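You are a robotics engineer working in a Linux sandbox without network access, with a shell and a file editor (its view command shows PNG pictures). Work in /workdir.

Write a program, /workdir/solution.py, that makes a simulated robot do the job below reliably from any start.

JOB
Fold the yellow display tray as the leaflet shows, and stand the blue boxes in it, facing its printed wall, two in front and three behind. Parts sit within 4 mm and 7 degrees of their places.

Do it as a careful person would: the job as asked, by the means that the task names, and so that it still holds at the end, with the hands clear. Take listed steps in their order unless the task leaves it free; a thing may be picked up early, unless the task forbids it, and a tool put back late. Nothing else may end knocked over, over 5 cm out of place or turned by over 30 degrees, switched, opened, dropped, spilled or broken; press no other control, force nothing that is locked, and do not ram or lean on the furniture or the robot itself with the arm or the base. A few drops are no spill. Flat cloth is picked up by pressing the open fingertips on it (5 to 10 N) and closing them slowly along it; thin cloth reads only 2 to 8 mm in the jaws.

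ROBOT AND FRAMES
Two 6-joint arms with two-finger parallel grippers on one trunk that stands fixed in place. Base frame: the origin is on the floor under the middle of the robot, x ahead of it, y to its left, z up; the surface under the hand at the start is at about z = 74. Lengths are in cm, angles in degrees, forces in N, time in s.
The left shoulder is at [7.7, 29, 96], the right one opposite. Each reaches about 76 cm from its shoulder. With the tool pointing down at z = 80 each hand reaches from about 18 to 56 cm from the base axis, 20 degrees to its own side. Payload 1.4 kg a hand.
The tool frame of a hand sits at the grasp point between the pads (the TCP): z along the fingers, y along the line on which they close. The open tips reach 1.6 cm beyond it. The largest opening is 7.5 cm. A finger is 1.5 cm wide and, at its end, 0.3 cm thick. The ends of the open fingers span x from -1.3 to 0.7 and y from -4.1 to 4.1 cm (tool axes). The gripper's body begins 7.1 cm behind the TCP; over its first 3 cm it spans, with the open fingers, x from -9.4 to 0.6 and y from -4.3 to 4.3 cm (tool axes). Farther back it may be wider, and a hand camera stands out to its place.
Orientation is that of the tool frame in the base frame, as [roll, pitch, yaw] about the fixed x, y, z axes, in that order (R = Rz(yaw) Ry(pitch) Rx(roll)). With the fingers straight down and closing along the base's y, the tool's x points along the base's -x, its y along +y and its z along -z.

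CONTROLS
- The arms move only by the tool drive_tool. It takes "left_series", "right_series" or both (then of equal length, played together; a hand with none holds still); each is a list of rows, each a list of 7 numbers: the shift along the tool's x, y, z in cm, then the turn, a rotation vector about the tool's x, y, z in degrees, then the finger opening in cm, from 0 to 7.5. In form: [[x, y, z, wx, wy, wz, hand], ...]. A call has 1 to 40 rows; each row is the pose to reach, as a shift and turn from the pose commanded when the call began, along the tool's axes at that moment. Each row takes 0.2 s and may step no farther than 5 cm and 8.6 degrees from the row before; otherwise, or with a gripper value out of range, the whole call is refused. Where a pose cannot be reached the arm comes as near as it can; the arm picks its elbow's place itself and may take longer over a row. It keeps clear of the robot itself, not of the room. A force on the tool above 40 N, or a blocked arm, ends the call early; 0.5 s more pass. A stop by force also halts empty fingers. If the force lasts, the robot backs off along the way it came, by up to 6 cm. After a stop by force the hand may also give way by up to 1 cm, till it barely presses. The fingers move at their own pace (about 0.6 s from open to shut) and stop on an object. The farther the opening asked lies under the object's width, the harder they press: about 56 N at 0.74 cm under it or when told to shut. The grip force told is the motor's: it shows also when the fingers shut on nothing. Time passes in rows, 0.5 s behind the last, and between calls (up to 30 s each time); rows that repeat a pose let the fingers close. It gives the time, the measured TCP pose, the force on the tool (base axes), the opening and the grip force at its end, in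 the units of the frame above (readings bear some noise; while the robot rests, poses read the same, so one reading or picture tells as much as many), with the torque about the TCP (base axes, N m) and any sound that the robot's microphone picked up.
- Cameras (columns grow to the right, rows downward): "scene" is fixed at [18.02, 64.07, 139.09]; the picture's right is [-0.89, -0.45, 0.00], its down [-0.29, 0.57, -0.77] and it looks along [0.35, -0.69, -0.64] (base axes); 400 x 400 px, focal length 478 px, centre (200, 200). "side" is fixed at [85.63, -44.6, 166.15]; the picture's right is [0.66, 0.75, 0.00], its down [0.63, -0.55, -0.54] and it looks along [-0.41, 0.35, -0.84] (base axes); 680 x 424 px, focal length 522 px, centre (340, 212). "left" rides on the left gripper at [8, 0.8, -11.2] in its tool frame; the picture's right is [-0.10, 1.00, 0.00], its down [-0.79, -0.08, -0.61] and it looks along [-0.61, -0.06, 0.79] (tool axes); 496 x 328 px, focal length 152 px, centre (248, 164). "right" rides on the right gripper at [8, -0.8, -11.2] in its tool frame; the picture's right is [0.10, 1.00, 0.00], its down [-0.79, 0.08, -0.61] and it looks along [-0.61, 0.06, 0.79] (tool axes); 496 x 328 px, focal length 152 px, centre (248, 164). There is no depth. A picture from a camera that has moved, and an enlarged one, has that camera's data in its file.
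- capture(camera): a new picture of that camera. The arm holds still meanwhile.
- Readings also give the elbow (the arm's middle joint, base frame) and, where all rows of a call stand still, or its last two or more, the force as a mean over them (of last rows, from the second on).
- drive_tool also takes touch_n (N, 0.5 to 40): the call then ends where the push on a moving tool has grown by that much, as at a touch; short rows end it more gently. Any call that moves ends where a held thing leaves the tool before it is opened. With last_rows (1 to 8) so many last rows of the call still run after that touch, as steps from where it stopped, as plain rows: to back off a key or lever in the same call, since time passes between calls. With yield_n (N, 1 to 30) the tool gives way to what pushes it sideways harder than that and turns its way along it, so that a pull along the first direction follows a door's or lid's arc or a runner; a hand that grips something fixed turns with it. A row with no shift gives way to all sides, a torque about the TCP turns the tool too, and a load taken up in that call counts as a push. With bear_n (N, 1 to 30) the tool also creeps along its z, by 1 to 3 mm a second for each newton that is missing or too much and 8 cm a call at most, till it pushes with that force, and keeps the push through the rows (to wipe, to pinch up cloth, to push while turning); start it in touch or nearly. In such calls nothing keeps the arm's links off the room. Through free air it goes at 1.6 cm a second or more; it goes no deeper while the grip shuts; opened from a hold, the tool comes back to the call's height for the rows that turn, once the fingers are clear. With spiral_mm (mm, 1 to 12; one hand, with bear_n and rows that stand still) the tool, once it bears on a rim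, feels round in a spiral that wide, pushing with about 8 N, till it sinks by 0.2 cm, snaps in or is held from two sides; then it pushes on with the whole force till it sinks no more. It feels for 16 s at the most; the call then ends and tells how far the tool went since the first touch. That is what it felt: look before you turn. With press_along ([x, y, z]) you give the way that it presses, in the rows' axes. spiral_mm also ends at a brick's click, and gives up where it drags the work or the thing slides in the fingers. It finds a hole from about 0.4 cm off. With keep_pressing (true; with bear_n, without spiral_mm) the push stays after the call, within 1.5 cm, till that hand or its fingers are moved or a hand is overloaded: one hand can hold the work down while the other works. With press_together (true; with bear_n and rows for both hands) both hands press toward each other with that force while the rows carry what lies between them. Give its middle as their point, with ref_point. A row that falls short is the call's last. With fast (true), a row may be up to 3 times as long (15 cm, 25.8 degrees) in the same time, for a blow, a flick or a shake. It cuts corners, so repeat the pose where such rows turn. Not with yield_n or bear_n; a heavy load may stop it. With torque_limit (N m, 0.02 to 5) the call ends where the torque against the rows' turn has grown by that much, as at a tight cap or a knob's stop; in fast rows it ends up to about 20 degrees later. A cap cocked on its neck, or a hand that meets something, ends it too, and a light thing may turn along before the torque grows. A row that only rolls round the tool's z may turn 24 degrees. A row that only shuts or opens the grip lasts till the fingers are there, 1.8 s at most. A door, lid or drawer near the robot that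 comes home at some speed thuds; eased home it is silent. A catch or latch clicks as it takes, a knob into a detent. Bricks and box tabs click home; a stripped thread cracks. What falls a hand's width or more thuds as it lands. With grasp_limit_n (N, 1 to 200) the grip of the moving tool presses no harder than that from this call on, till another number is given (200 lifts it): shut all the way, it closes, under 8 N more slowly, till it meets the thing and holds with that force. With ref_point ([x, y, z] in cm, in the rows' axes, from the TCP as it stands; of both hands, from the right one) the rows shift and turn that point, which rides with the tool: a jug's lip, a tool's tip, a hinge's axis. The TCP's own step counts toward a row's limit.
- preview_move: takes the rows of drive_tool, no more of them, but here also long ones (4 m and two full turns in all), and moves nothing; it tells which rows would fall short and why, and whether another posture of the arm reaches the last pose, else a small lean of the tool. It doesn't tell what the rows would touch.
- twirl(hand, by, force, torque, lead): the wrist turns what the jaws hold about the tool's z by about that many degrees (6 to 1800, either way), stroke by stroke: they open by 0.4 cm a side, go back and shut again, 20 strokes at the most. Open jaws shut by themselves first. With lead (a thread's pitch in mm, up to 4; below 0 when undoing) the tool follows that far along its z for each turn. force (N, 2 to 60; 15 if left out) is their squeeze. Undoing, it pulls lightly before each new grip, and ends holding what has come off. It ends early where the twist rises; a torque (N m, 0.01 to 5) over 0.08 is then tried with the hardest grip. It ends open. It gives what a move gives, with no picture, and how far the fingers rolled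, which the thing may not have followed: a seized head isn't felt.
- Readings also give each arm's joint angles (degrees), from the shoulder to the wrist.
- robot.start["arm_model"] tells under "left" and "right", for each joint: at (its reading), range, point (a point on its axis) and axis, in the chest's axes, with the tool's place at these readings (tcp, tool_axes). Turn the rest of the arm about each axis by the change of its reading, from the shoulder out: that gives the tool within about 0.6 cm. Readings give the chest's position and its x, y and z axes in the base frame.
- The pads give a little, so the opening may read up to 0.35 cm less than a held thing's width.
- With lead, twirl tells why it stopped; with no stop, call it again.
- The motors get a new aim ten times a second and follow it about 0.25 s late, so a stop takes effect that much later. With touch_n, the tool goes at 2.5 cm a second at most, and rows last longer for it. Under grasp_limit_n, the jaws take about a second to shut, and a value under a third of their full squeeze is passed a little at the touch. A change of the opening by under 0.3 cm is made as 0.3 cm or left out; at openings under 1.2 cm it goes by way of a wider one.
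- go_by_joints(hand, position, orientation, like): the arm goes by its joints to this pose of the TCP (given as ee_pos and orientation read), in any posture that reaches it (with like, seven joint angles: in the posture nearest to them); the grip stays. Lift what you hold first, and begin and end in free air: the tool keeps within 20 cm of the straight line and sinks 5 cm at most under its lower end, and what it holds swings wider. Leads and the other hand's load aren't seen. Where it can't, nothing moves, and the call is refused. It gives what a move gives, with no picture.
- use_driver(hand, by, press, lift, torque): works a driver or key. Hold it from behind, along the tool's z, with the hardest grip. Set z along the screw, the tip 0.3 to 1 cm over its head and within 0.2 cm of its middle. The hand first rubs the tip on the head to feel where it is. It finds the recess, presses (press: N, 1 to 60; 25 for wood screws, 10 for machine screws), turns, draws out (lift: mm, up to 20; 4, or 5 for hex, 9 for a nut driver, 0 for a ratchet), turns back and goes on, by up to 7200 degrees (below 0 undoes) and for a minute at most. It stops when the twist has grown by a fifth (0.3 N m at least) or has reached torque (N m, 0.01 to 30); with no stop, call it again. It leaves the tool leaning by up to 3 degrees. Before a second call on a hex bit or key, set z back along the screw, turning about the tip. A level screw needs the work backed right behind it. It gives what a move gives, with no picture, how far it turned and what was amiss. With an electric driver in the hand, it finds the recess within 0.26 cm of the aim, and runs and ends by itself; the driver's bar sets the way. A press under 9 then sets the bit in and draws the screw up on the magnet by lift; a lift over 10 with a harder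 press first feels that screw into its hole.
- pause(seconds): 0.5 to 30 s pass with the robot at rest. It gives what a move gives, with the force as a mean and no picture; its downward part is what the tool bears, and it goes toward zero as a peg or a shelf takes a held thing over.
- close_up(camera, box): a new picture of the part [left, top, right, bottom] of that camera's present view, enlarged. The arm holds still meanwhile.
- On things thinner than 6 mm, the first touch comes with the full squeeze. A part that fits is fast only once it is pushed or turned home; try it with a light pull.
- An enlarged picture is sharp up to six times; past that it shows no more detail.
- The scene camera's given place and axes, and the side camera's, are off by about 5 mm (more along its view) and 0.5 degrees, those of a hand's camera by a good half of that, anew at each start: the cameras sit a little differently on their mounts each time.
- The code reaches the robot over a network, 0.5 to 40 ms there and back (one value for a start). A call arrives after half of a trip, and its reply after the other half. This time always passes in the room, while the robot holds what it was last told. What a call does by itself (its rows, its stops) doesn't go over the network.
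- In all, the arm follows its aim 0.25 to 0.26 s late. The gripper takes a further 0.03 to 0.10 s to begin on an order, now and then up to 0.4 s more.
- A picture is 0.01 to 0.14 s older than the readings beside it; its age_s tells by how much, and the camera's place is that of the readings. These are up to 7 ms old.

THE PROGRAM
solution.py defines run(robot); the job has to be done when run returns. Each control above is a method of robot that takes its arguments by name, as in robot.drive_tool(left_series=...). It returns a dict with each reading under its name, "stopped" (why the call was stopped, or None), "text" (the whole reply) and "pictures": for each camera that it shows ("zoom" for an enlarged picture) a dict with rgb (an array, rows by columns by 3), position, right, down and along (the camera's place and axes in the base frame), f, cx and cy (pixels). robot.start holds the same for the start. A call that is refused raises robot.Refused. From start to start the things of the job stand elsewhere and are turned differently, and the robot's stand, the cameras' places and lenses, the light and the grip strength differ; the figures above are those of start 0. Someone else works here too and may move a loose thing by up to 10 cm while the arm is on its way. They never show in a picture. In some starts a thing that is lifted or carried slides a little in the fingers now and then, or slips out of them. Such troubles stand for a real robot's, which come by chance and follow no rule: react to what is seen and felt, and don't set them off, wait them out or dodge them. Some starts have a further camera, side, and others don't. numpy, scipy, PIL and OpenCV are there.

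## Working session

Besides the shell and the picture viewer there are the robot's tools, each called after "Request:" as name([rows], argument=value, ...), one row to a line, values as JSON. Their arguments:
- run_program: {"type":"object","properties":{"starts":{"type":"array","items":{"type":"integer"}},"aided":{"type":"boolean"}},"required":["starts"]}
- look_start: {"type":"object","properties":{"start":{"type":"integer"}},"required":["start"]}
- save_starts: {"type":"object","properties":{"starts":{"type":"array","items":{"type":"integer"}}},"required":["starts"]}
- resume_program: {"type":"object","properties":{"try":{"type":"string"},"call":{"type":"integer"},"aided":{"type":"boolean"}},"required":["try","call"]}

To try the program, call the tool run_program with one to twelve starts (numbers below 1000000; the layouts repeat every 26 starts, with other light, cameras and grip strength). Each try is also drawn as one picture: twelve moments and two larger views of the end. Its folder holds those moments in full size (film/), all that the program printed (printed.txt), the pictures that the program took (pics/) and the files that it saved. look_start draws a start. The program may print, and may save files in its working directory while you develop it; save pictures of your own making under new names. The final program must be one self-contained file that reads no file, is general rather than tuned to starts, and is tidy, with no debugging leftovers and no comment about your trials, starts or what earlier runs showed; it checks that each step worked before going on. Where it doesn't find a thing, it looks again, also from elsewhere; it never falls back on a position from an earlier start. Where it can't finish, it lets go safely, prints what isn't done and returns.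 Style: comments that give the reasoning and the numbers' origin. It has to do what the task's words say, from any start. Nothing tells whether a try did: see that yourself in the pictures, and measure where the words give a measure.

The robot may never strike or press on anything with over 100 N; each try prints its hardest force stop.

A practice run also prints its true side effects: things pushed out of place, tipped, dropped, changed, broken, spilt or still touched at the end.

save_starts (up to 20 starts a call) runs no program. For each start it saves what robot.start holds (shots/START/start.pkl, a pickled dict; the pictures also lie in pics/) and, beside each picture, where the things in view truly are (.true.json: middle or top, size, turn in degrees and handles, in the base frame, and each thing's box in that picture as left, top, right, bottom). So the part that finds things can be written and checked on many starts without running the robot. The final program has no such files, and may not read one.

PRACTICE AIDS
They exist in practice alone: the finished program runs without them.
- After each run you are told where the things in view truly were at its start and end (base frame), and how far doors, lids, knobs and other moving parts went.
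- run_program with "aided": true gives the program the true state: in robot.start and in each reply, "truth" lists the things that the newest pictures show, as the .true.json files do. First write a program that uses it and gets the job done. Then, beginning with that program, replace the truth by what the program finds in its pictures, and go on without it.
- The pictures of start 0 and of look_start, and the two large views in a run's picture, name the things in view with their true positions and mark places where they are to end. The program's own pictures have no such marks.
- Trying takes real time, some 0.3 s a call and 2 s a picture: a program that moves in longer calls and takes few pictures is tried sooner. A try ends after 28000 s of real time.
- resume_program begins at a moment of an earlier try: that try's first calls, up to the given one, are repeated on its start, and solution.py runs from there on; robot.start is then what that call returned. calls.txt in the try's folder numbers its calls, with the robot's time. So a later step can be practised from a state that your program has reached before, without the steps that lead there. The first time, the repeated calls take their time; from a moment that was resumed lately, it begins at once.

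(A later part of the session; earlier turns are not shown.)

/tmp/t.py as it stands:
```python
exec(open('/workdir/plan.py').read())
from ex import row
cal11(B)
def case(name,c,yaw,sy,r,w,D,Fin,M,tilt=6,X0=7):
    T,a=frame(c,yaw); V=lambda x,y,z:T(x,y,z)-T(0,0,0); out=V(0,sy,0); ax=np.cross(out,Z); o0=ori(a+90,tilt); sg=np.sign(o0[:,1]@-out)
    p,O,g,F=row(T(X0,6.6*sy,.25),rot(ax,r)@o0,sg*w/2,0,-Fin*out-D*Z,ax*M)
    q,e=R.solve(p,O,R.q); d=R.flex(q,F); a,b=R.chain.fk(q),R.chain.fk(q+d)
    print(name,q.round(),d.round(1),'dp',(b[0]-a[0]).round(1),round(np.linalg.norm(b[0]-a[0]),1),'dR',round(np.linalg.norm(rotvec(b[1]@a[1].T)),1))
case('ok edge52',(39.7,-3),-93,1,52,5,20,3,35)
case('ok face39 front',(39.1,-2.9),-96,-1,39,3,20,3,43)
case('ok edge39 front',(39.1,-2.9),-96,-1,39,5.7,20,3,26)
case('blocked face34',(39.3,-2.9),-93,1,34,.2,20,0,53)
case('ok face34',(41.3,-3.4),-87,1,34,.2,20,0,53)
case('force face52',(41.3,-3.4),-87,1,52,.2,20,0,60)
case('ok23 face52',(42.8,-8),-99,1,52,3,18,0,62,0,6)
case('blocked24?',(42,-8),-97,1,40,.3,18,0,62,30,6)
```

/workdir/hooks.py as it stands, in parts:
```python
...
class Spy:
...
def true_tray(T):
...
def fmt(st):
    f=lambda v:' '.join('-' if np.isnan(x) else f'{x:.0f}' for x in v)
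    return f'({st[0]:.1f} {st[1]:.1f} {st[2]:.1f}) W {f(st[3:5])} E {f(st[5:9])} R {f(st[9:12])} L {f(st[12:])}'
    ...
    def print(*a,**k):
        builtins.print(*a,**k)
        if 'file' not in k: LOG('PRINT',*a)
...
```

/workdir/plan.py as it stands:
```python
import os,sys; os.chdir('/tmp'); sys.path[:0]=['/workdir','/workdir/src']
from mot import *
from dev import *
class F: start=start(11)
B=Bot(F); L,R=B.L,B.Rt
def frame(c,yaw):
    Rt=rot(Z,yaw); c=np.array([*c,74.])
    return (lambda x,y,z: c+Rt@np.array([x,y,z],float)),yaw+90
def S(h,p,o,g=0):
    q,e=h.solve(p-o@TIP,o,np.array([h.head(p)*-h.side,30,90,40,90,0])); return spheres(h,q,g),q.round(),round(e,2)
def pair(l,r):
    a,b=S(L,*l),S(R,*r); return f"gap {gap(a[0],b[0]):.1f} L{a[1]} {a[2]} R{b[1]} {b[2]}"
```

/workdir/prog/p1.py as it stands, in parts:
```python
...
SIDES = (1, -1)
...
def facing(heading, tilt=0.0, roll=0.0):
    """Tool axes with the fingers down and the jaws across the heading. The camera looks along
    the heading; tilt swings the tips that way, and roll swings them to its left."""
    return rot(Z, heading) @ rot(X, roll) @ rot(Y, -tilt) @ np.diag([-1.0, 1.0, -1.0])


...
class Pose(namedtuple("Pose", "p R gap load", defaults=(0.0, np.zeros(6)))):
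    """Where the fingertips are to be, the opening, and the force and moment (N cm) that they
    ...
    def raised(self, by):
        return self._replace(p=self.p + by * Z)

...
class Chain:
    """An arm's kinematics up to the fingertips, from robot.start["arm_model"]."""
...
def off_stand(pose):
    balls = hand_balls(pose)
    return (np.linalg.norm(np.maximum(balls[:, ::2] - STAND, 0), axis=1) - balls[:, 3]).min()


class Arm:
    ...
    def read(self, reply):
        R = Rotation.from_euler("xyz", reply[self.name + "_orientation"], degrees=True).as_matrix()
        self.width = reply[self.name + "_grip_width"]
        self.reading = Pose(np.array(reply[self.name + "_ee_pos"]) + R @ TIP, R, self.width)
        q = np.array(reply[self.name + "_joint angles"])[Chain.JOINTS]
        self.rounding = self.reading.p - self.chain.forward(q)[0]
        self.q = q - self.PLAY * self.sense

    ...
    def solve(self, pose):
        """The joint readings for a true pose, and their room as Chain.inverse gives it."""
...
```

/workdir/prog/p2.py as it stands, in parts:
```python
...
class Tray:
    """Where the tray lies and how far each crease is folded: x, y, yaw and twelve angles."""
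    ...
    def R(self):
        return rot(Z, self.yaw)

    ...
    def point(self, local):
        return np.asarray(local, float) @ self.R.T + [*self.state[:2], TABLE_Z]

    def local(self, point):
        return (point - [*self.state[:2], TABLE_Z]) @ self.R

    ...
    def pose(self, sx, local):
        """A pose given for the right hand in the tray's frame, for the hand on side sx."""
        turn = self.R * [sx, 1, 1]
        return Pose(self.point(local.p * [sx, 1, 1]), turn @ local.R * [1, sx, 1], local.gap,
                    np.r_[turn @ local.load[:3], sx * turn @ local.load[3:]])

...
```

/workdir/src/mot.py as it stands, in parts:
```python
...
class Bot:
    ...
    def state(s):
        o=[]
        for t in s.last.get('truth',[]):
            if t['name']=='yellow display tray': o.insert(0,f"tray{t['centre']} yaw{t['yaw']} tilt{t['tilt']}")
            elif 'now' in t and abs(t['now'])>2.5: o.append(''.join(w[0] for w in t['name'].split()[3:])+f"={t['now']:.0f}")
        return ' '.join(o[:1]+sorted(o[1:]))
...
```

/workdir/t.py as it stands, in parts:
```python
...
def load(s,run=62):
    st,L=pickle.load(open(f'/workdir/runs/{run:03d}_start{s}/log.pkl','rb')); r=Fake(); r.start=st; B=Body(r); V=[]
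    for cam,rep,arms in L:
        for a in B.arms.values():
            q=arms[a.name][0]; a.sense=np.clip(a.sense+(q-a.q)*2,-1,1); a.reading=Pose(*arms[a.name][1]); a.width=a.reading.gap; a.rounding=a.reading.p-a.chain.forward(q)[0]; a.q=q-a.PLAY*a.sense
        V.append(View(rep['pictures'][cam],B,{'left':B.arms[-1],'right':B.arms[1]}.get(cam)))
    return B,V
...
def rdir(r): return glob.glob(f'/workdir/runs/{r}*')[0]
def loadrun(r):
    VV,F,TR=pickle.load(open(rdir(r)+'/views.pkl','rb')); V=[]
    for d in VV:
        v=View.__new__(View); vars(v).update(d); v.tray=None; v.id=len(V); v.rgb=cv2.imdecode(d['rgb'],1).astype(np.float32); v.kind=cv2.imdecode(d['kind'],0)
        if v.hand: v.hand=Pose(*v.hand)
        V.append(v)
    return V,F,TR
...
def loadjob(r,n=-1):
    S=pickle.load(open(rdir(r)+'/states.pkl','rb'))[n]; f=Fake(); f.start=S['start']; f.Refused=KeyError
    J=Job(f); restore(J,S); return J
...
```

```bash
cd /workdir && export OMP_NUM_THREADS=1 OPENBLAS_NUM_THREADS=1 && cat > t18.py <<'E'
"""all force stops of some runs with the readings just before"""
from t import *
for pat in sys.argv[1:]:
  for d in sorted(glob.glob(f'runs/{pat}*')):
    VV,F,TR=pickle.load(open(d+'/views.pkl','rb')); L=open(d+'/out.txt').read().split('\n')
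    for i,(k,t,stop,rep,T) in enumerate(TR):
        if stop and 'force on the tool' in stop:
            step=[l for l in L if l.split() and l.split()[0].isdigit() and int(l.split()[0])<k and any(w in l for w in('raise_wall','bend_flap','turn_ear','close_end','carry','slide_home','press_home'))][-1]
            print(d[5:],k,' '.join(step.split()),'|',stop[:32])
            for j in (i-1,i):
                r=TR[j][3]; print('    ',TR[j][0],f'{TR[j][1]:.1f}','L',r['left_wrist_force'],r['left_grip_width'],'R',r['right_wrist_force'],r['right_grip_width'],fmt(true_tray(TR[j][4])) if TR[j][4] else '')
E
python3 t18.py 075 076 078 | cut -c1-190; ls runs/078_start20*/; grep -i "hardest" -r runs/07[568]*/*.txt | head
```

```text
075_start10 236 233 433 raise_wall -1 | stopped in row 21 (left hand): t
     235 437.7 L [0.4, -0.3, 23.5] 0.0 R [0.2, 0.3, 1.2] 6.51 (38.1 -1.0 -93.0) W 35 88 E 0 - 0 -27 R 0 -0 - L 0 -0 22
     236 442.4 L [0.2, -0.8, 0.9] 0.0 R [-1.7, -0.8, 1.9] 1.11 (38.0 -1.1 -94.0) W 82 88 E 0 - 0 -27 R 0 -0 - L 0 -0 22
075_start10 297 291 549 raise_wall -1 | stopped in row 15 (left hand): t
     296 559.9 L [1.8, 0.2, 24.3] 0.0 R [0.5, -0.7, 2.4] 5.97 (38.5 -1.0 -90.0) W 43 88 E 0 - 0 -27 R 0 0 - L 0 0 22
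     297 563.4 L [1.4, -1.0, 0.2] 0.0 R [2.2, 3.4, 1.2] 2.83 (38.4 -1.0 -90.0) W 68 88 E 0 - 0 -27 R 0 0 - L 0 0 22
075_start6 225 215 393 raise_wall -1 | stopped in row 10 (left hand): t
     224 414.3 L [-1.3, -0.7, 23.3] 0.0 R [-3.6, 0.3, 22.7] 5.83 (37.1 -1.6 -98.0) W 0 90 E 0 - 0 -34 R 0 -0 - L 0 -0 23
     225 417.7 L [1.2, -0.9, 1.1] 0.0 R [-1.1, -0.6, 1.0] 4.52 (37.0 -1.7 -98.0) W 11 90 E 0 - 0 -34 R 0 -0 - L 1 -0 23
076_start15 169 164 303 raise_wall 1 | stopped in row 14 (left hand): t
     168 313.4 L [-1.3, 1.4, 22.7] 0.0 R [2.5, 0.5, 17.1] 6.4 (38.0 -1.3 -94.0) W 0 7 E - 0 0 0 R 0 -0 - L 0 0 10
     169 316.7 L [1.4, 0.4, 0.9] 0.0 R [-2.4, -2.1, 2.1] 4.08 (37.6 -1.3 -96.0) W 0 17 E - 0 0 0 R 0 0 - L 1 0 10
076_start20 167 162 295 raise_wall 1 | stopped in row 9 (left hand): th
     166 304.7 L [-0.3, 0.1, 22.5] 0.0 R [1.7, 0.7, 17.8] 5.96 (37.4 -2.4 -94.0) W 0 5 E - -0 0 0 R 0 0 - L 0 -0 34
     167 307.8 L [1.7, -0.4, 0.6] 0.0 R [2.4, 0.5, -1.0] 4.55 (37.3 -2.5 -94.0) W 0 12 E - 0 0 0 R 0 0 - L 0 -0 34
076_start20 428 416 830 close_end -1 | stopped in row 13 (right hand): 
     426 857.6 L [-2.8, -12.7, -4.1] 6.56 R [-5.0, 12.0, 19.0] 0.0 (43.6 2.0 -140.0) W - - E 90 90 94 94 R 89 89 90 L 33 11 123
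     428 861.7 L [0.8, -1.6, -0.3] 4.51 R [1.4, 1.4, 1.0] 0.0 (37.5 4.3 -104.0) W 90 87 E 90 90 67 - R 89 90 89 L - 12 70
078_start20 422 407 808 close_end -1 | stopped in row 1 (right hand): t
     421 843.0 L [-2.1, 1.1, -5.8] 0.84 R [-0.1, -0.4, 23.3] 0.0 (36.6 -2.8 -96.0) W - - E 90 90 90 90 R 89 89 90 L 91 56 123
     422 843.8 L [0.4, -0.1, 0.3] 1.66 R [1.1, -0.7, -0.3] 0.0 (36.7 -2.8 -96.0) W - - E 90 90 90 90 R 89 90 90 L 90 46 123
calls.txt
film
film.png
out.txt
pics
printed.txt
solution.py
states.pkl
views.pkl
```

```bash
cd /workdir && export OMP_NUM_THREADS=1 OPENBLAS_NUM_THREADS=1 && python3 lg.py 076_start15 f n | cut -c1-900; python3 lg.py 076_start16 f n | cut -c1-900; grep -n "slide_home" runs/076_start15*/out.txt | head -3
```

```text
== 076_start15
S@38 b@38 S@64 b@73 b@88 b@103 F@117:23 F@128:19? W@139:-1? W@153:6? W@164 [169 STOP stopped in row 14 (left hand): the force on the tool passed its l]:14?:14?:14? W@198:33? W@212:69? W@225:87? S@240 [240 PRINT raising a long wall: the tray is out of reach; looking again]??? S@265 [265 PRINT raising a long wall: the tray is out of reach; looking again]??? S@287 [287 PRINT raising a long wall: the tray is out of reach; looking again]??? S@309 [309 PRINT raising a long wall: the tray is out of reach; looking again]??? | at 
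== 076_start16
S@38 b@38 b@60 S@83 b@92 b@107 F@124:21 F@135:20 W@146:-1 W@160:-1 W@171:4 W@182:15 W@193:35 W@204:70 W@218:88 W@233:8 W@249:24 W@260:34 W@271:66 W@284:84 W@299:91 E@314:84 E@329:84 E@339:85 E@354:84 C@364:93 P@384? C@398:92 P@409? C@423:52? C@435:54? C@447:54? | at ['447', '876']
3:  38    52 slide_home
5:  64   105 slide_home
40: 240   444 slide_home
```

```bash
cd /workdir && grep -n "def \|^class " prog/p2.py; sed -n '/    def follow/,/    def has_moved/p' prog/p2.py
```

```text
13:def cells(points):
18:def fill(shape, outlines):
27:def cloud(parts):
33:class View:
36:    def __init__(self, picture, body, arm):
47:    def place_camera(self):
52:    def sort_pixels(self, robot_balls):
81:    def depth(self, points):
84:    def pixels(self, points):
88:    def kind_at(self, pixels, kind=None):
94:    def shadow(self, points):
99:    def silhouette(self, parts):
104:    def without(self, parts):
110:    def shows(self, points):
119:    def kind_of(self, points):
122:    def near_face(self, plate):
126:    def outline(self, parts, colour):
153:    def edge_offsets(self, pixels, normals, colour, reach):
178:def fit(shape, guess, spread, views, colour, reach=1.5):
220:def plate(outline):
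224:def strip(x0, y0, x1, y1):
228:def bend(points, axis, crease, angle):
237:class Tray:
253:    def __init__(self, state):
258:    def yaw(self):
262:    def R(self):
266:    def closed(self):
269:    def point(self, local):
272:    def local(self, point):
275:    def covers(self, points):
279:    def pose(self, sx, local):
285:    def end_parts(self, sx):
292:    def parts(self):
302:    def search(self, views, turns):
318:    def variants(self):
331:    def follow(self, views, worked=(), expected=()):
338:        def score(state):  # a crease that hardly shows keeps its guess: a change costs pixels
367:    def refine(self, view):
375:    def has_moved(self, view):
384:def blank_in_camera(view, tray):
401:def tip_pixel(views):
414:def calibrate(body, views, tray):
427:    def misses(x):
450:class Box:
458:    def __init__(self, middle, R):
466:    def resting(cls, spot, yaw, posture=POSTURES[0], floor=0.0):
471:    def yaw(self):
475:    def standing(self):
478:    def corners(self, margin=0.0):
481:    def moved(self, x):
486:    def distance(self, points):
490:    def blue_share(self, view):
495:    def best_views(self, views):
500:    def is_in(self, views):
504:    def measured(self, views, reach):
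514:    def whiteness(self, view, points):
519:    def by_name(self, view):
545:    def by_print(self, view):
555:def standing_in(tray, view):
569:def box_near(spot, floor, views):
584:def find_boxes(views, where, tray, known, count):
    def follow(self, views, worked=(), expected=()):
        """Update the state from views; returns whether they show the tray well. worked names the
        creases that were just moved, and expected the angles that they should have now."""
        guess, spread = self.state.copy(), np.r_[0.1, 0.1, 0.4, np.where(self.locked, 0.1, 2.0)[3:]]
        guess[list(worked)], spread[list(worked)] = expected, 6
        worths = [self.WORTH[view.kind] for view in views]

        def score(state):  # a crease that hardly shows keeps its guess: a change costs pixels
            parts = Tray(state).parts()
            cover = sum(np.vdot(worth, view.silhouette([p[view.near_face(p)] for p in parts]))
                        for worth, view in zip(worths, views))
            return cover - np.minimum(np.abs(state - guess), 20)[3:] @ (16 / spread[3:])

        elsewhere = Tray(guess)
        elsewhere.search(views, np.arange(-44, 45, 4))
        elsewhere.search(views, np.arange(-4, 5, 2))  # its shadow changes with its place
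        starts = [(Tray(guess), spread[:3])]
        if (np.abs(elsewhere.state - guess)[:3] > [0.8, 0.8, 3]).any():
            starts.append((elsewhere, [2, 2, 6]))
        fits = []
        for tray, leeway in starts:
            tray.state[:3] = fit(lambda x: Tray(np.r_[x, guess[3:]]).parts(), tray.state[:3],
                                 leeway, views, YELLOW).x
            for places, angles in tray.variants():
                trials = np.tile(tray.state, (1 + len(angles), 1))
                trials[1:, places] = angles
                tray.state = max(np.unique(np.where(self.locked, guess, trials), axis=0), key=score)
            fits.append(fit(lambda x: Tray(x).parts(), tray.state, spread, views, YELLOW, 0.8))
        found = fits[-1] if score(fits[-1].x) > 1.03 * score(fits[0].x) else fits[0]
        if found.matched < 40 or found.share < 0.55:
            return False
        # Untouched creases keep their angles unless the change is plain, so noise cannot add up.
        kept = self.locked | (spread == 2) & (np.abs(found.x - guess) < 8)
        self.state = np.where(kept, guess, found.x)
        return True

    def refine(self, view):
        """Fit the closed tray to a view of its whole rim. Its size tells by how much the camera's
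        height is overrated, which is returned. The rim measures 1 % more than the creases."""
        x = fit(lambda x: [p + x[3] * Z for p in Tray(np.r_[x[:3], self.state[3:]]).parts()],
                np.r_[self.state[:3], 0], [1, 1, 3, 0.3], [view], YELLOW, 0.8).x
        self.state[:3] = x[:3]
        return x[3] - 0.01 * (view.origin[2] - TABLE_Z - RIM)

    def has_moved(self, view):
```

```bash
cd /workdir && export OMP_NUM_THREADS=1 OPENBLAS_NUM_THREADS=1 && sed -n 14,42p runs/076_start15*/out.txt | cut -c1-130 | grep -v -E "boxes|LET|PRINT"; python3 -c "
from t import *
J=loadjob('076_start15',240); tr=J.bench.tray
for st in (tr.state[:3],[34.2,-1.5,-94],[34.2,-1.5,-104],[34.2,-1.5,-84],[31,-1.5,-94],[28,-1.5,-94],[27,-1.5,-94]):
  for sx in SIDES:
    arm=J.bench.arms[sx]
    print(st,sx,[(near,tilt,round(arm.solve(p)[1]),round(off_stand(p),1),round(off_stand(p.raised(11)),1)) for near in(-4,0,4) for tilt in (5,-10) for p in [Tray(st).pose(sx,Pose(np.array([14,near,.3]),facing(90,tilt,10)))]])
" | sed 's/np.float64//g'
```

```text
 139   247 raise_wall 1
 153   278    v39 see  (36.9 -1.6 -94.9) W 0 -1 E 0 0 0 0 R 0 0 23 L 0 0 19 | d [-1.1 -0.3 -0.9]
 153   278        true (38.0 -1.3 -94.0) W 0 0 E - - 0 0 R 0 -0 21 L 0 0 10
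 153   278 raise_wall 1
 164   303    v41 see  (36.9 -1.6 -94.9) W 0 6 E 0 0 0 0 R 0 0 23 L 0 0 19 | d [-1.1 -0.3 -0.9]
 164   303        true (38.0 -1.3 -94.0) W 0 6 E - - 0 0 R 0 -0 21 L 0 0 10
 164   303 raise_wall 1
 169   317    STOP stopped in row 14 (left hand): the force on the tool passed its limit at 40 N (the readings are from after the 
 190   352    v47 see  (36.6 -1.6 -96.5) W 0 14 E 0 0 0 0 R 0 0 23 L 0 0 19 | d [-1.  -0.3 -0.5]
 190   352        true (37.6 -1.3 -96.0) W 0 15 E - - 0 0 R 0 0 21 L 1 0 10
 194   358    v49 see  (36.6 -1.6 -96.6) W 0 14 E 0 0 0 0 R 0 0 23 L 0 0 19 | d [-1.  -0.3 -0.6]
 194   358        true (37.6 -1.3 -96.0) W - 15 E - 0 0 0 R 0 0 21 L 1 0 10
 198   363    v51 see  (36.6 -1.6 -96.5) W 0 14 E 0 0 0 0 R 0 0 23 L 0 0 19 | d [-1.  -0.3 -0.5]
 198   363        true (37.6 -1.3 -96.0) W - 15 E - 0 0 0 R 0 0 21 L 1 0 10
 198   363 raise_wall 1
 212   393    v53 see  (36.2 -1.6 -98.2) W 0 33 E 0 0 0 0 R 0 0 23 L 0 0 19 | d [-1.1 -0.3 -0.2]
 212   393        true (37.3 -1.3 -98.0) W 0 33 E - - 1 0 R 0 0 21 L 1 0 10
 212   393 raise_wall 1
 225   422    v55 see  (35.8 -1.8 -99.1) W 0 69 E 0 0 0 0 R 0 0 23 L 0 0 19 | d [-1.1 -0.3 -0.1]
 225   422        true (36.9 -1.5 -99.0) W 0 70 E - - 1 -1 R 0 0 21 L 0 0 10
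 225   422 raise_wall 1
 240   444    v57 see  (35.6 -1.9 -100.5) W 0 87 E 0 -33 0 -29 R 0 0 23 L 0 0 19 | d [-1.  -0.3 -0.5]
 240   444        true (36.6 -1.6 -100.0) W 0 88 E - - 1 -33 R 0 0 21 L 0 0 10
 240   444 slide_home
[  35.59   -1.91 -100.49] 1 [(-4, 5, 39, (1.9), (10.3)), (-4, -10, 53, (5.7), (12.9)), (0, 5, 47, (5.8), (12.0)), (0, -10, 52, (9.5), (15.6)), (4, 5, 57, (9.7), (14.5)), (4, -10, 46, (13.4), (18.4))]
[  35.59   -1.91 -100.49] -1 [(-4, 5, 59, (7.8), (13.2)), (-4, -10, 42, (11.6), (17.0)), (0, 5, 59, (11.7), (16.0)), (0, -10, 35, (15.4), (20.0)), (4, 5, 52, (15.6), (19.1)), (4, -10, 25, (19.3), (23.2))]
[34.2, -1.5, -94] 1 [(-4, 5, 40, (2.1), (10.3)), (-4, -10, 55, (6.0), (13.1)), (0, 5, 50, (6.1), (12.2)), (0, -10, 49, (9.9), (15.9)), (4, 5, 60, (10.1), (14.8)), (4, -10, 43, (13.8), (18.7))]
[34.2, -1.5, -94] -1 [(-4, 5, 50, (4.4), (11.3)), (-4, -10, 49, (8.2), (14.8)), (0, 5, 60, (8.3), (13.6)), (0, -10, 43, (12.1), (17.4)), (4, 5, 59, (12.3), (16.5)), (4, -10, 35, (16.1), (20.5))]
[34.2, -1.5, -104] 1 [(-4, 5, 34, (-0.2), (9.8)), (-4, -10, 47, (3.7), (10.7)), (0, 5, 42, (3.6), (10.9)), (0, -10, 57, (7.3), (14.3)), (4, 5, 50, (7.4), (13.0)), (4, -10, 51, (11.1), (16.7))]
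[34.2, -1.5, -104] -1 [(-4, 5, 58, (7.5), (13.0)), (-4, -10, 42, (11.3), (16.8)), (0, 5, 59, (11.4), (15.7)), (0, -10, 34, (15.1), (19.7)), (4, 5, 52, (15.3), (18.8)), (4, -10, 25, (18.9), (22.8))]
[34.2, -1.5, -84] 1 [(-4, 5, 48, (5.0), (11.6)), (-4, -10, 48, (8.8), (15.2)), (0, 5, 58, (8.9), (14.0)), (0, -10, 42, (12.7), (17.9)), (4, 5, 59, (12.9), (16.9)), (4, -10, 35, (16.7), (20.9))]
[34.2, -1.5, -84] -1 [(-4, 5, 43, (1.6), (10.2)), (-4, -10, 56, (5.5), (12.6)), (0, 5, 52, (5.6), (11.9)), (0, -10, 50, (9.3), (15.5)), (4, 5, 62, (9.5), (14.4)), (4, -10, 44, (13.2), (18.3))]
[31, -1.5, -94] 1 [(-4, 5, 33, (-0.9), (9.7)), (-4, -10, 48, (3.1), (9.9)), (0, 5, 42, (2.9), (10.6)), (0, -10, 54, (6.8), (13.9)), (4, 5, 51, (6.9), (12.6)), (4, -10, 48, (10.7), (16.4))]
[31, -1.5, -94] -1 [(-4, 5, 42, (1.2), (10.1)), (-4, -10, 54, (5.2), (11.9)), (0, 5, 52, (5.2), (11.7)), (0, -10, 48, (9.0), (15.3)), (4, 5, 63, (9.1), (14.1)), (4, -10, 41, (12.9), (18.0))]
[28, -1.5, -94] 1 [(-4, 5, 26, (-1.4), (6.8)), (-4, -10, 40, (1.0), (6.9)), (0, 5, 35, (-0.0), (9.8)), (0, -10, 50, (4.0), (10.9)), (4, 5, 44, (3.9), (11.0)), (4, -10, 53, (7.7), (14.5))]
[28, -1.5, -94] -1 [(-4, 5, 36, (-1.3), (8.7)), (-4, -10, 51, (2.5), (8.9)), (0, 5, 45, (2.2), (10.4)), (0, -10, 52, (6.1), (12.9)), (4, 5, 55, (6.1), (12.2)), (4, -10, 46, (10.0), (15.9))]
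[27, -1.5, -94] 1 [(-4, 5, 24, (-1.4), (5.8)), (-4, -10, 38, (0.6), (5.9)), (0, 5, 33, (-0.9), (9.7)), (0, -10, 47, (3.1), (9.9)), (4, 5, 41, (2.9), (10.6)), (4, -10, 54, (6.8), (13.9))]
[27, -1.5, -94] -1 [(-4, 5, 34, (-1.4), (7.7)), (-4, -10, 49, (1.8), (7.9)), (0, 5, 43, (1.2), (10.1)), (0, -10, 54, (5.2), (11.9)), (4, 5, 52, (5.1), (11.6)), (4, -10, 48, (9.0), (15.3))]
```

```bash
cd /workdir && export OMP_NUM_THREADS=1 OPENBLAS_NUM_THREADS=1 && cat > t19.py <<'E'
"""every pinch_up: widths per call, true angle; t19.py flap|wall RUNS"""
from t import *
import re
kind=sys.argv[1]
for pat in sys.argv[2:]:
  for d in sorted(glob.glob(f'runs/{pat}*')):
    r=d[5:]; VV,F,TR=pickle.load(open(d+'/views.pkl','rb')); J=loadjob(r); est=Tray(F[0]['state'][:3]); tru=Tray(true_tray(TR[0][4])[:3])
    for m in re.finditer(r'(\d+) +\d+ '+{'flap':'bend_flap','wall':'raise_wall'}[kind]+r' (-?1)',open(d+'/out.txt').read()):
        n,s_=int(m[1]),int(m[2]); sx=s_ if kind=='flap' else 1; arm=J.bench.arms[sx]; idx=Tray.ENDS[sx][2] if kind=='flap' else Tray.WALLS[s_]
        f=[f for f in F if f['n']>n]
        if not f or f[0]['state'][idx]>25: continue
        f=f[0]; s=[]; last=np.nan
        for k,t,stop,rep,T in TR:
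            if n<k<=f['n']:
                w=rep[arm.name+'_grip_width']; st=true_tray(T); Fz=rep[arm.name+'_wrist_force'][2]
                if not np.isnan(st[idx]): last=st[idx]
                if Fz>12 or stop:
                    arm.sense*=0; arm.read(rep); h=arm.now; o=(X*sx if kind=='flap' else Y*s_)
                    e=sorted((Tray(st[:3]).local(tru.point(est.local(h.p+h.R@[.45,w/2*q,0]))) for q in SIDES),key=lambda p:p@o)
                    s.append(f'w{w:.1f}'+('' if np.isnan(st[idx]) else f'/{st[idx]:.0f}')+(f'[{e[0]@o:.1f},{e[0][2]:.1f} {e[1]@o:.1f},{e[1][2]:.1f}]' if len(s)<2 else '')+('!' if stop else ''))
        print(r[:3],r[9:],s_,*s,f'-> true {last:.0f} est {f["after"][idx]:.0f}')
E
python3 t19.py flap 075 076 | cut -c1-150
```

```text
075 10 1 w7.5/-0[15.8,0.1 23.2,-0.1] w6.8/-0[15.7,0.1 22.4,-0.1] w4.7/50 -> true 20 est 20
075 10 -1 w7.3/-0[16.0,-0.0 23.3,-0.2] w6.5/-0[15.9,-0.0 22.4,-0.2] w4.6/52 -> true 22 est 20
075 12 1 w7.3/0[16.2,0.1 23.5,-0.1] w6.3/0[16.1,0.2 22.4,-0.0] w4.7/51 -> true 21 est 22
075 12 -1 w7.3/-0[16.3,-0.2 23.6,-0.4] w6.2/-0[16.1,-0.2 22.3,-0.4] -> true 18 est 22
075 3 1 w7.3/-0[15.9,0.1 23.3,-0.1] w6.5/0[15.9,0.1 22.4,-0.1] w4.6/51 -> true 21 est 20
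075 3 -1 w7.5/-0[15.8,0.1 23.3,-0.1] w6.5/-0[15.8,0.1 22.3,-0.1] w4.6/52 -> true 21 est 21
075 6 1 w7.5/-0[16.0,-0.0 23.5,-0.2] w6.6/-0[15.8,-0.0 22.4,-0.2] w4.7/51 -> true 21 est 19
075 6 -1 w7.3/-0[15.8,0.1 23.1,-0.1] w6.5/-0[15.8,0.2 22.3,-0.0] w5.0/52 -> true 23 est 22
076 13 1 w7.3/0[16.0,-0.1 23.4,-0.3] w6.5/0[15.9,-0.0 22.4,-0.2] w4.6/48 -> true 19 est 21
076 13 -1 w7.5/-0[15.9,-0.2 23.4,-0.4] w6.5/-0[15.8,-0.2 22.3,-0.4] w4.6/51 -> true 21 est 22
076 14 1 w7.5/-0[16.0,0.0 23.4,-0.2] w6.6/-0[16.0,0.0 22.6,-0.2] -> true 11 est 14
076 14 1 w7.1/11[16.3,0.0 23.4,-0.1] w6.2/11[16.3,0.1 22.5,-0.1] w4.3/64 -> true 29 est 24
076 14 -1 w7.3/-0[16.0,0.0 23.3,-0.1] w6.4/-0[15.9,0.0 22.3,-0.1] -> true 21 est 21
076 15 1 w7.5/-0[16.0,-0.2 23.4,-0.4] w6.5/-0[15.9,-0.1 22.3,-0.3] w4.6/51 -> true 21 est 23
076 15 -1 w7.3/-0[16.0,-0.0 23.3,-0.2] w6.5/0[15.9,-0.0 22.3,-0.2] -> true 10 est 19
076 16 1 w7.3/-0[15.8,-0.0 23.2,-0.3] w6.4/-0[15.8,-0.0 22.2,-0.2] w4.7/49 -> true 20 est 21
076 16 -1 w7.5/-0[16.0,-0.0 23.5,-0.2] w6.5/-0[15.9,-0.0 22.4,-0.2] w4.6/50 -> true 21 est 20
076 18 1 w7.3/0[16.3,-0.1 23.6,-0.3] w6.4/-0[16.2,-0.1 22.6,-0.3] -> true 6 est 12
076 18 1 w7.2/6[16.6,-0.1 23.9,-0.3] w6.0/6[16.5,-0.1 22.5,-0.2] w4.6/55 -> true 23 est 24
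076 18 -1 w7.5/-0[15.9,-0.1 23.4,-0.3] w6.4/-0[15.8,-0.0 22.2,-0.2] -> true -0 est 14
076 18 -1 w7.1/-0[16.2,-0.0 23.3,-0.2] w6.1/-0[16.1,0.0 22.3,-0.2] w4.6/49 -> true 20 est 20
076 20 1 w7.5/-0[16.0,0.1 23.5,-0.1] w6.4/-0[16.0,0.1 22.5,-0.1] w4.6/51 -> true 22 est 20
076 20 -1 w7.3/-0[15.9,-0.1 23.2,-0.3] w6.5/-0[15.8,-0.0 22.3,-0.2] -> true 14 est 16
076 20 -1 w7.1/14[16.2,-0.0 23.3,-0.2] w6.0/14[16.2,0.0 22.2,-0.2] w4.1/71 -> true 34 est 28
```

```bash
cd /workdir && export OMP_NUM_THREADS=1 OPENBLAS_NUM_THREADS=1 && python3 t19.py wall 075_start10 075_start6 076 | cut -c5-150
```

```text
10 1 w7.0/0[5.8,-0.1 12.8,-0.4] w6.1/0[5.8,-0.0 11.9,-0.3] w4.4/10 -> true 10 est 9
10 1 w7.0/10[5.9,-0.1 12.9,-0.3] w6.0/10[5.9,0.0 11.9,-0.2] w4.8/62 -> true 27 est 27
10 -1 w7.0/0[6.4,-0.0 13.4,-0.2] w6.3/0[6.1,0.1 12.4,-0.1] w5.5/34 -> true 12 est 12
10 -1 w6.9/12[6.2,0.1 13.1,-0.1] w6.1/12[6.1,0.2 12.2,-0.0] w4.8/59 -> true 25 est 24
10 -1 w6.6/25[6.2,0.1 12.8,-0.1] w5.7/25[6.2,0.2 11.9,0.0] w4.3/74 -> true 35 est 34
6 1 w7.0/0[5.9,-0.3 12.9,-0.6] w6.4/0[5.8,-0.2 12.2,-0.4] w3.5/2 -> true 2 est 3
6 1 w7.0/2[5.8,-0.2 12.8,-0.5] w6.4/2[5.8,-0.2 12.2,-0.4] w5.5/34 -> true 12 est 14
6 1 w7.0/12[5.8,-0.2 12.7,-0.4] w6.3/13[5.8,-0.1 12.1,-0.3] -> true 28 est 29
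6 -1 w7.1/0[6.4,-0.1 13.5,-0.2] w5.8/0[6.4,0.0 12.2,-0.1] w4.5/11! -> true 11 est 12
6 -1 w6.9/11[6.1,-0.1 13.0,-0.3] w6.0/11[5.9,-0.0 11.9,-0.2] w4.8/63 -> true 27 est 29
13 1 w7.0/0[5.8,-0.3 12.8,-0.6] w6.4/1[5.9,-0.2 12.3,-0.4] w6.0/36 -> true 13 est 14
13 1 w6.9/13[5.9,-0.2 12.8,-0.5] w6.2/13[5.9,-0.1 12.2,-0.4] -> true 28 est 29
13 -1 w7.1/0[6.4,-0.1 13.4,-0.3] w5.8/0[6.3,-0.1 12.1,-0.2] w5.6/34 -> true 11 est 13
13 -1 w7.0/11[6.5,-0.1 13.4,-0.2] w5.6/11[6.4,-0.0 12.0,-0.2] w4.8/61 -> true 26 est 27
14 1 w7.1/0[5.9,-0.2 13.0,-0.4] w6.1/0[5.9,-0.1 12.0,-0.4] w5.8/34 -> true 12 est 12
14 1 w6.9/12[6.1,-0.1 13.0,-0.3] w5.8/12[6.2,-0.0 12.0,-0.3] w4.7/65 -> true 29 est 28
14 -1 w7.0/0[6.2,-0.0 13.3,-0.2] w6.0/0[6.2,0.0 12.2,-0.2] w5.7/35 -> true 12 est 14
14 -1 w6.9/12[6.4,0.0 13.3,-0.1] w5.9/12[6.2,0.0 12.1,-0.1] w4.6/61 -> true 28 est 29
15 1 w7.0/0[5.8,-0.3 12.8,-0.6] w6.3/0[5.8,-0.3 12.1,-0.5] w3.4/0 -> true 0 est -1
15 1 w7.1/0[5.6,-0.3 12.7,-0.6] w6.5/0[5.7,-0.3 12.1,-0.5] w0.0/6 -> true 6 est 6
15 1 w7.0/6[5.7,-0.3 12.7,-0.5] w6.4/7[5.8,-0.2 12.1,-0.4] w4.1/17! -> true 15 est 14
15 1 w6.9/15[5.4,-0.3 12.3,-0.6] w6.6/16[5.6,-0.2 12.2,-0.5] -> true 33 est 33
16 1 w7.0/0[5.6,-0.2 12.7,-0.5] w6.4/1[5.6,-0.1 12.0,-0.3] w4.2/0 -> true 0 est -1
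16 1 w7.0/0[5.6,-0.2 12.6,-0.5] w6.4/0[5.6,-0.1 12.0,-0.3] w4.2/0 -> true 0 est -1
16 1 w7.1/0[5.5,-0.1 12.5,-0.5] w6.4/0[5.6,-0.1 12.0,-0.3] w3.9/5 -> true 5 est 4
16 1 w7.0/5[5.7,-0.1 12.7,-0.4] w6.3/5[5.8,-0.0 12.0,-0.3] w4.9/33 -> true 14 est 15
16 1 w6.9/14[5.7,-0.1 12.6,-0.4] w6.0/15[5.9,-0.0 11.9,-0.2] w4.2/72 -> true 34 est 35
16 -1 w7.1/0[6.5,-0.1 13.5,-0.3] w5.9/0[6.4,0.0 12.3,-0.2] w3.1/8 -> true 8 est 8
16 -1 w7.0/8[6.5,0.0 13.5,-0.2] w5.8/8[6.4,0.1 12.2,-0.1] w4.8/58 -> true 24 est 24
16 -1 w6.6/24[6.6,0.0 13.2,-0.2] w5.2/24[6.6,0.0 11.9,-0.1] w4.4/76 -> true 36 est 34
18 1 w7.1/0[5.7,-0.3 12.8,-0.5] w6.5/0[5.7,-0.2 12.2,-0.5] w5.3/12 -> true 12 est 14
18 1 w6.9/12[5.9,-0.2 12.8,-0.4] w6.2/12[6.0,-0.1 12.1,-0.4] -> true 29 est 31
18 -1 w7.1/0[6.4,-0.1 13.5,-0.3] w5.6/0[6.4,-0.1 12.0,-0.3] w5.4/34 -> true 11 est 11
18 -1 w7.0/11[6.4,-0.1 13.4,-0.2] w5.6/11[6.4,-0.1 11.9,-0.2] w4.8/59 -> true 26 est 25
20 1 w7.1/0[5.6,-0.1 12.7,-0.4] w6.2/0[5.7,0.0 11.9,-0.2] w4.6/4 -> true 4 est 5
20 1 w7.0/4[5.9,0.0 12.8,-0.2] w6.0/5[6.0,0.1 12.0,-0.1] w4.5/12! -> true 9 est 5
20 1 w7.0/8[5.2,-0.0 12.3,-0.3] w6.7/9[5.4,0.1 12.1,-0.2] w5.9/45 -> true 18 est 20
20 1 w6.7/16[5.2,-0.0 11.9,-0.4] w6.5/17[5.3,0.1 11.8,-0.2] -> true 33 est 34
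20 -1 w7.1/0[6.5,0.1 13.6,-0.1] w6.0/0[6.3,0.1 12.2,-0.1] w5.6/34 -> true 12 est 13
20 -1 w6.9/12[6.3,0.1 13.2,-0.1] w5.9/12[6.3,0.1 12.1,-0.0] w4.8/60 -> true 25 est 25
```

```bash
cd /workdir && export OMP_NUM_THREADS=1 OPENBLAS_NUM_THREADS=1 && grep bend_flap runs/076_start{14,18,20}*/out.txt runs/075_start12*/out.txt | cut -c6-60; python3 -c "
from t import *
import re
for r in ('076_start15','076_start18','076_start20','076_start14'):
  ns=[(int(m[1]),int(m[2])) for m in re.finditer(r'(\d+) +\d+ bend_flap (-?1)',open(rdir(r)+'/out.txt').read())]
  V,F,TR=loadrun(r)
  for n,sx in ns:
    nm='right' if sx>0 else 'left'
    print(r,n,[(round(t-t0,1),rep[nm+'_grip_width'],round(rep[nm+'_wrist_force'][2]),(stop or '')[11:17]) for (k,t,stop,rep,T),(_,t0,*_) in zip(TR[1:],TR) if n+3<k<n+8])
"
```

```text
076_start14/out.txt: 116   194 bend_flap 1
076_start14/out.txt: 127   222 bend_flap 1
076_start14/out.txt: 138   247 bend_flap -1
076_start18/out.txt:  95   160 bend_flap 1
076_start18/out.txt: 106   184 bend_flap 1
076_start18/out.txt: 117   209 bend_flap -1
076_start18/out.txt: 128   234 bend_flap -1
076_start20/out.txt: 115   188 bend_flap 1
076_start20/out.txt: 126   212 bend_flap -1
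076_start20/out.txt: 137   238 bend_flap -1
075_start12/out.txt:  86   143 bend_flap 1
075_start12/out.txt:  97   169 bend_flap -1
076_start15 117 [(1.7, 6.46, 21, ''), (4.0, 4.56, 15, ''), (2.3, 6.98, 7, ''), (3.0, 7.0, -2, '')]
076_start15 128 [(1.8, 6.48, 24, ''), (4.6, 2.26, 11, ''), (2.4, 6.0, 6, ''), (3.0, 6.02, -2, '')]
076_start18 95 [(1.7, 6.37, 23, ''), (4.0, 3.31, 11, ''), (2.4, 5.94, 7, ''), (3.0, 5.98, 0, '')]
076_start18 106 [(1.7, 6.05, 19, ''), (3.8, 4.64, 13, ''), (2.1, 7.13, 8, ''), (2.9, 7.16, 0, '')]
076_start18 117 [(1.7, 6.41, 23, ''), (5.0, 0.0, 12, ''), (2.3, 5.94, 7, ''), (2.9, 5.98, -2, '')]
076_start18 128 [(1.7, 6.12, 20, ''), (3.8, 4.64, 13, ''), (2.1, 7.13, 8, ''), (3.0, 7.16, -1, '')]
076_start20 115 [(1.8, 6.44, 24, ''), (4.0, 4.64, 16, ''), (2.4, 7.1, 8, ''), (2.9, 7.14, 0, '')]
076_start20 126 [(1.7, 6.48, 24, ''), (4.4, 2.95, 10, ''), (2.4, 5.93, 9, ''), (2.9, 5.97, -1, '')]
076_start20 137 [(1.7, 5.95, 20, ''), (4.3, 4.13, 14, ''), (2.1, 6.58, 8, ''), (3.0, 6.61, 0, '')]
076_start14 116 [(1.8, 6.62, 24, ''), (4.9, 2.0, 10, ''), (2.3, 5.98, 6, ''), (3.0, 6.0, 0, '')]
076_start14 127 [(1.7, 6.24, 20, ''), (3.8, 4.28, 13, ''), (2.2, 6.7, 8, ''), (2.9, 6.72, 0, '')]
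076_start14 138 [(1.8, 6.38, 24, ''), (4.0, 4.56, 12, ''), (2.3, 7.0, 5, ''), (3.0, 7.02, -1, '')]
```

```bash
cd /workdir && export OMP_NUM_THREADS=1 OPENBLAS_NUM_THREADS=1 && sed -i 's/if len(s)<2 else/if len(s)>0 else/; s/if Fz>12 or stop/if Fz>9.5 or stop/' t19.py && python3 t19.py wall 076_start1[3568] 076_start20 | grep -E "^076 [0-9]+ -?1 w[0-9.]+/[0-6] " | cut -c5-150; python3 t19.py flap 076_start1[58] | cut -c5-150
```

```text
13 1 w7.0/0 w6.4/1[5.9,-0.2 12.3,-0.4] w6.0/36[5.4,-0.3 10.8,2.3] -> true 13 est 14
13 -1 w7.1/0 w5.8/0[6.3,-0.1 12.1,-0.2] w5.6/34[5.9,0.1 10.8,2.6] -> true 11 est 13
15 1 w7.0/0 w6.3/0[5.8,-0.3 12.1,-0.5] w3.4/0[5.4,-0.2 8.5,1.2] -> true 0 est -1
15 1 w7.1/0 w6.5/0[5.7,-0.3 12.1,-0.5] w0.0/6[5.7,-0.2 5.7,-0.2] -> true 6 est 6
15 1 w7.0/6 w6.4/7[5.8,-0.2 12.1,-0.4] w4.1/17[7.8,0.7 10.9,3.3]! -> true 15 est 14
16 1 w7.0/0 w6.4/1[5.6,-0.1 12.0,-0.3] w4.2/0[5.3,-0.1 9.1,1.7] -> true 0 est -1
16 1 w7.0/0 w6.4/0[5.6,-0.1 12.0,-0.3] w4.2/0[5.2,-0.1 9.1,1.7] -> true 0 est -1
16 1 w7.1/0 w6.4/0[5.6,-0.1 12.0,-0.3] w3.9/5[5.3,-0.1 8.8,1.5] -> true 5 est 4
16 1 w7.0/5 w6.3/5[5.8,-0.0 12.0,-0.3] w4.9/33[6.6,-0.0 10.9,2.2] -> true 14 est 15
16 -1 w7.1/0 w5.9/0[6.4,0.0 12.3,-0.2] w3.1/8[6.1,0.1 8.8,1.5] -> true 8 est 8
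18 1 w7.1/0 w6.5/0[5.7,-0.2 12.2,-0.5] w5.3/12[5.6,-0.3 10.3,2.1] -> true 12 est 14
18 -1 w7.1/0 w5.6/0[6.4,-0.1 12.0,-0.3] w5.4/34[6.1,-0.0 10.9,2.6] -> true 11 est 11
20 1 w7.1/0 w6.2/0[5.7,0.0 11.9,-0.2] w4.6/4[5.4,-0.1 9.5,1.9] -> true 4 est 5
20 1 w7.0/4 w6.0/5[6.0,0.1 12.0,-0.1] w4.5/12[7.4,0.7 11.4,3.0]! -> true 9 est 5
20 -1 w7.1/0 w6.0/0[6.3,0.1 12.2,-0.1] w5.6/34[6.0,0.2 11.0,2.8] -> true 12 est 13
15 1 w7.5/-0 w6.5/-0[15.9,-0.1 22.3,-0.3] w4.6/51[17.0,0.3 19.9,3.9] -> true 21 est 23
15 -1 w7.3/-0 w6.5/0[15.9,-0.0 22.3,-0.2] w2.3/10[16.5,0.2 18.0,1.9] -> true 10 est 19
18 1 w7.3/0 w6.4/-0[16.2,-0.1 22.6,-0.3] w3.3/6[16.5,0.1 18.6,2.6] -> true 6 est 12
18 1 w7.2/6 w6.0/6[16.5,-0.1 22.5,-0.2] w4.6/55[17.2,0.2 20.1,3.9] -> true 23 est 24
18 -1 w7.5/-0 w6.4/-0[15.8,-0.0 22.2,-0.2] w0.0/-0[16.0,0.2 16.0,0.2] -> true -0 est 14
18 -1 w7.1/-0 w6.1/-0[16.1,0.0 22.3,-0.2] w4.6/49[17.0,0.3 19.8,3.9] -> true 20 est 20
```

```bash
cd /workdir && export OMP_NUM_THREADS=1 OPENBLAS_NUM_THREADS=1
python3 -c "
from t import *
r='076_start13'
S=pickle.load(open(rdir(r)+'/states.pkl','rb'))['track']; V,F,TR=loadrun(r); J=loadjob(r)
print(len(S),[ (s[0]) for s in S if 590<s[0]<630])
print(open(rdir(r)+'/calls.txt').read().split('\n')[605:612])
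arm=J.bench.arms[1]; q0=None
for k,t,stop,rep,T in TR:
  if 604<=k<=622:
    arm.read(rep); q=np.array(rep['right_joint angles'])[Chain.JOINTS]; 
    if q0 is None: q0=q; p0=arm.reading.p
    print(k,round(t,1),(q-q0).round(1),(arm.reading.p-p0).round(2)); q0=q
"
```

```text
371 [591, 592, 594, 596, 598, 599, 600, 601, 624, 625, 627, 629]
['606 1035.4 s drive_tool', '607 1036.1 s drive_tool', '608 1036.8 s drive_tool', '609 1037.6 s drive_tool', '610 1038.3 s drive_tool', '611 1039.0 s drive_tool', '612 1039.8 s drive_tool']
605 1034.6 [0. 0. 0. 0. 0. 0.] [0. 0. 0.]
606 1035.4 [ 0.   0.   0.   0.   0.  -0.1] [0. 0. 0.]
607 1036.1 [0. 0. 0. 0. 0. 0.] [0. 0. 0.]
608 1036.8 [0. 0. 0. 0. 0. 0.] [0. 0. 0.]
609 1037.6 [0. 0. 0. 0. 0. 0.] [0. 0. 0.]
610 1038.3 [0. 0. 0. 0. 0. 0.] [0. 0. 0.]
611 1039.0 [0. 0. 0. 0. 0. 0.] [0. 0. 0.]
612 1039.8 [0. 0. 0. 0. 0. 0.] [0. 0. 0.]
613 1040.5 [0. 0. 0. 0. 0. 0.] [0. 0. 0.]
614 1041.2 [0. 0. 0. 0. 0. 0.] [0. 0. 0.]
615 1042.0 [0. 0. 0. 0. 0. 0.] [ 0.  0. -0.]
616 1042.7 [0. 0. 0. 0. 0. 0.] [ 0.  0. -0.]
617 1043.4 [0. 0. 0. 0. 0. 0.] [ 0.  0. -0.]
618 1044.2 [0. 0. 0. 0. 0. 0.] [-0.01  0.   -0.  ]
619 1044.9 [0. 0. 0. 0. 0. 0.] [-0.01  0.   -0.  ]
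620 1045.7 [0. 0. 0. 0. 0. 0.] [-0.01  0.   -0.  ]
621 1046.4 [0. 0. 0. 0. 0. 0.] [-0.01  0.   -0.  ]
622 1047.1 [0. 0. 0. 0. 0. 0.] [-0.01  0.    0.01]
```

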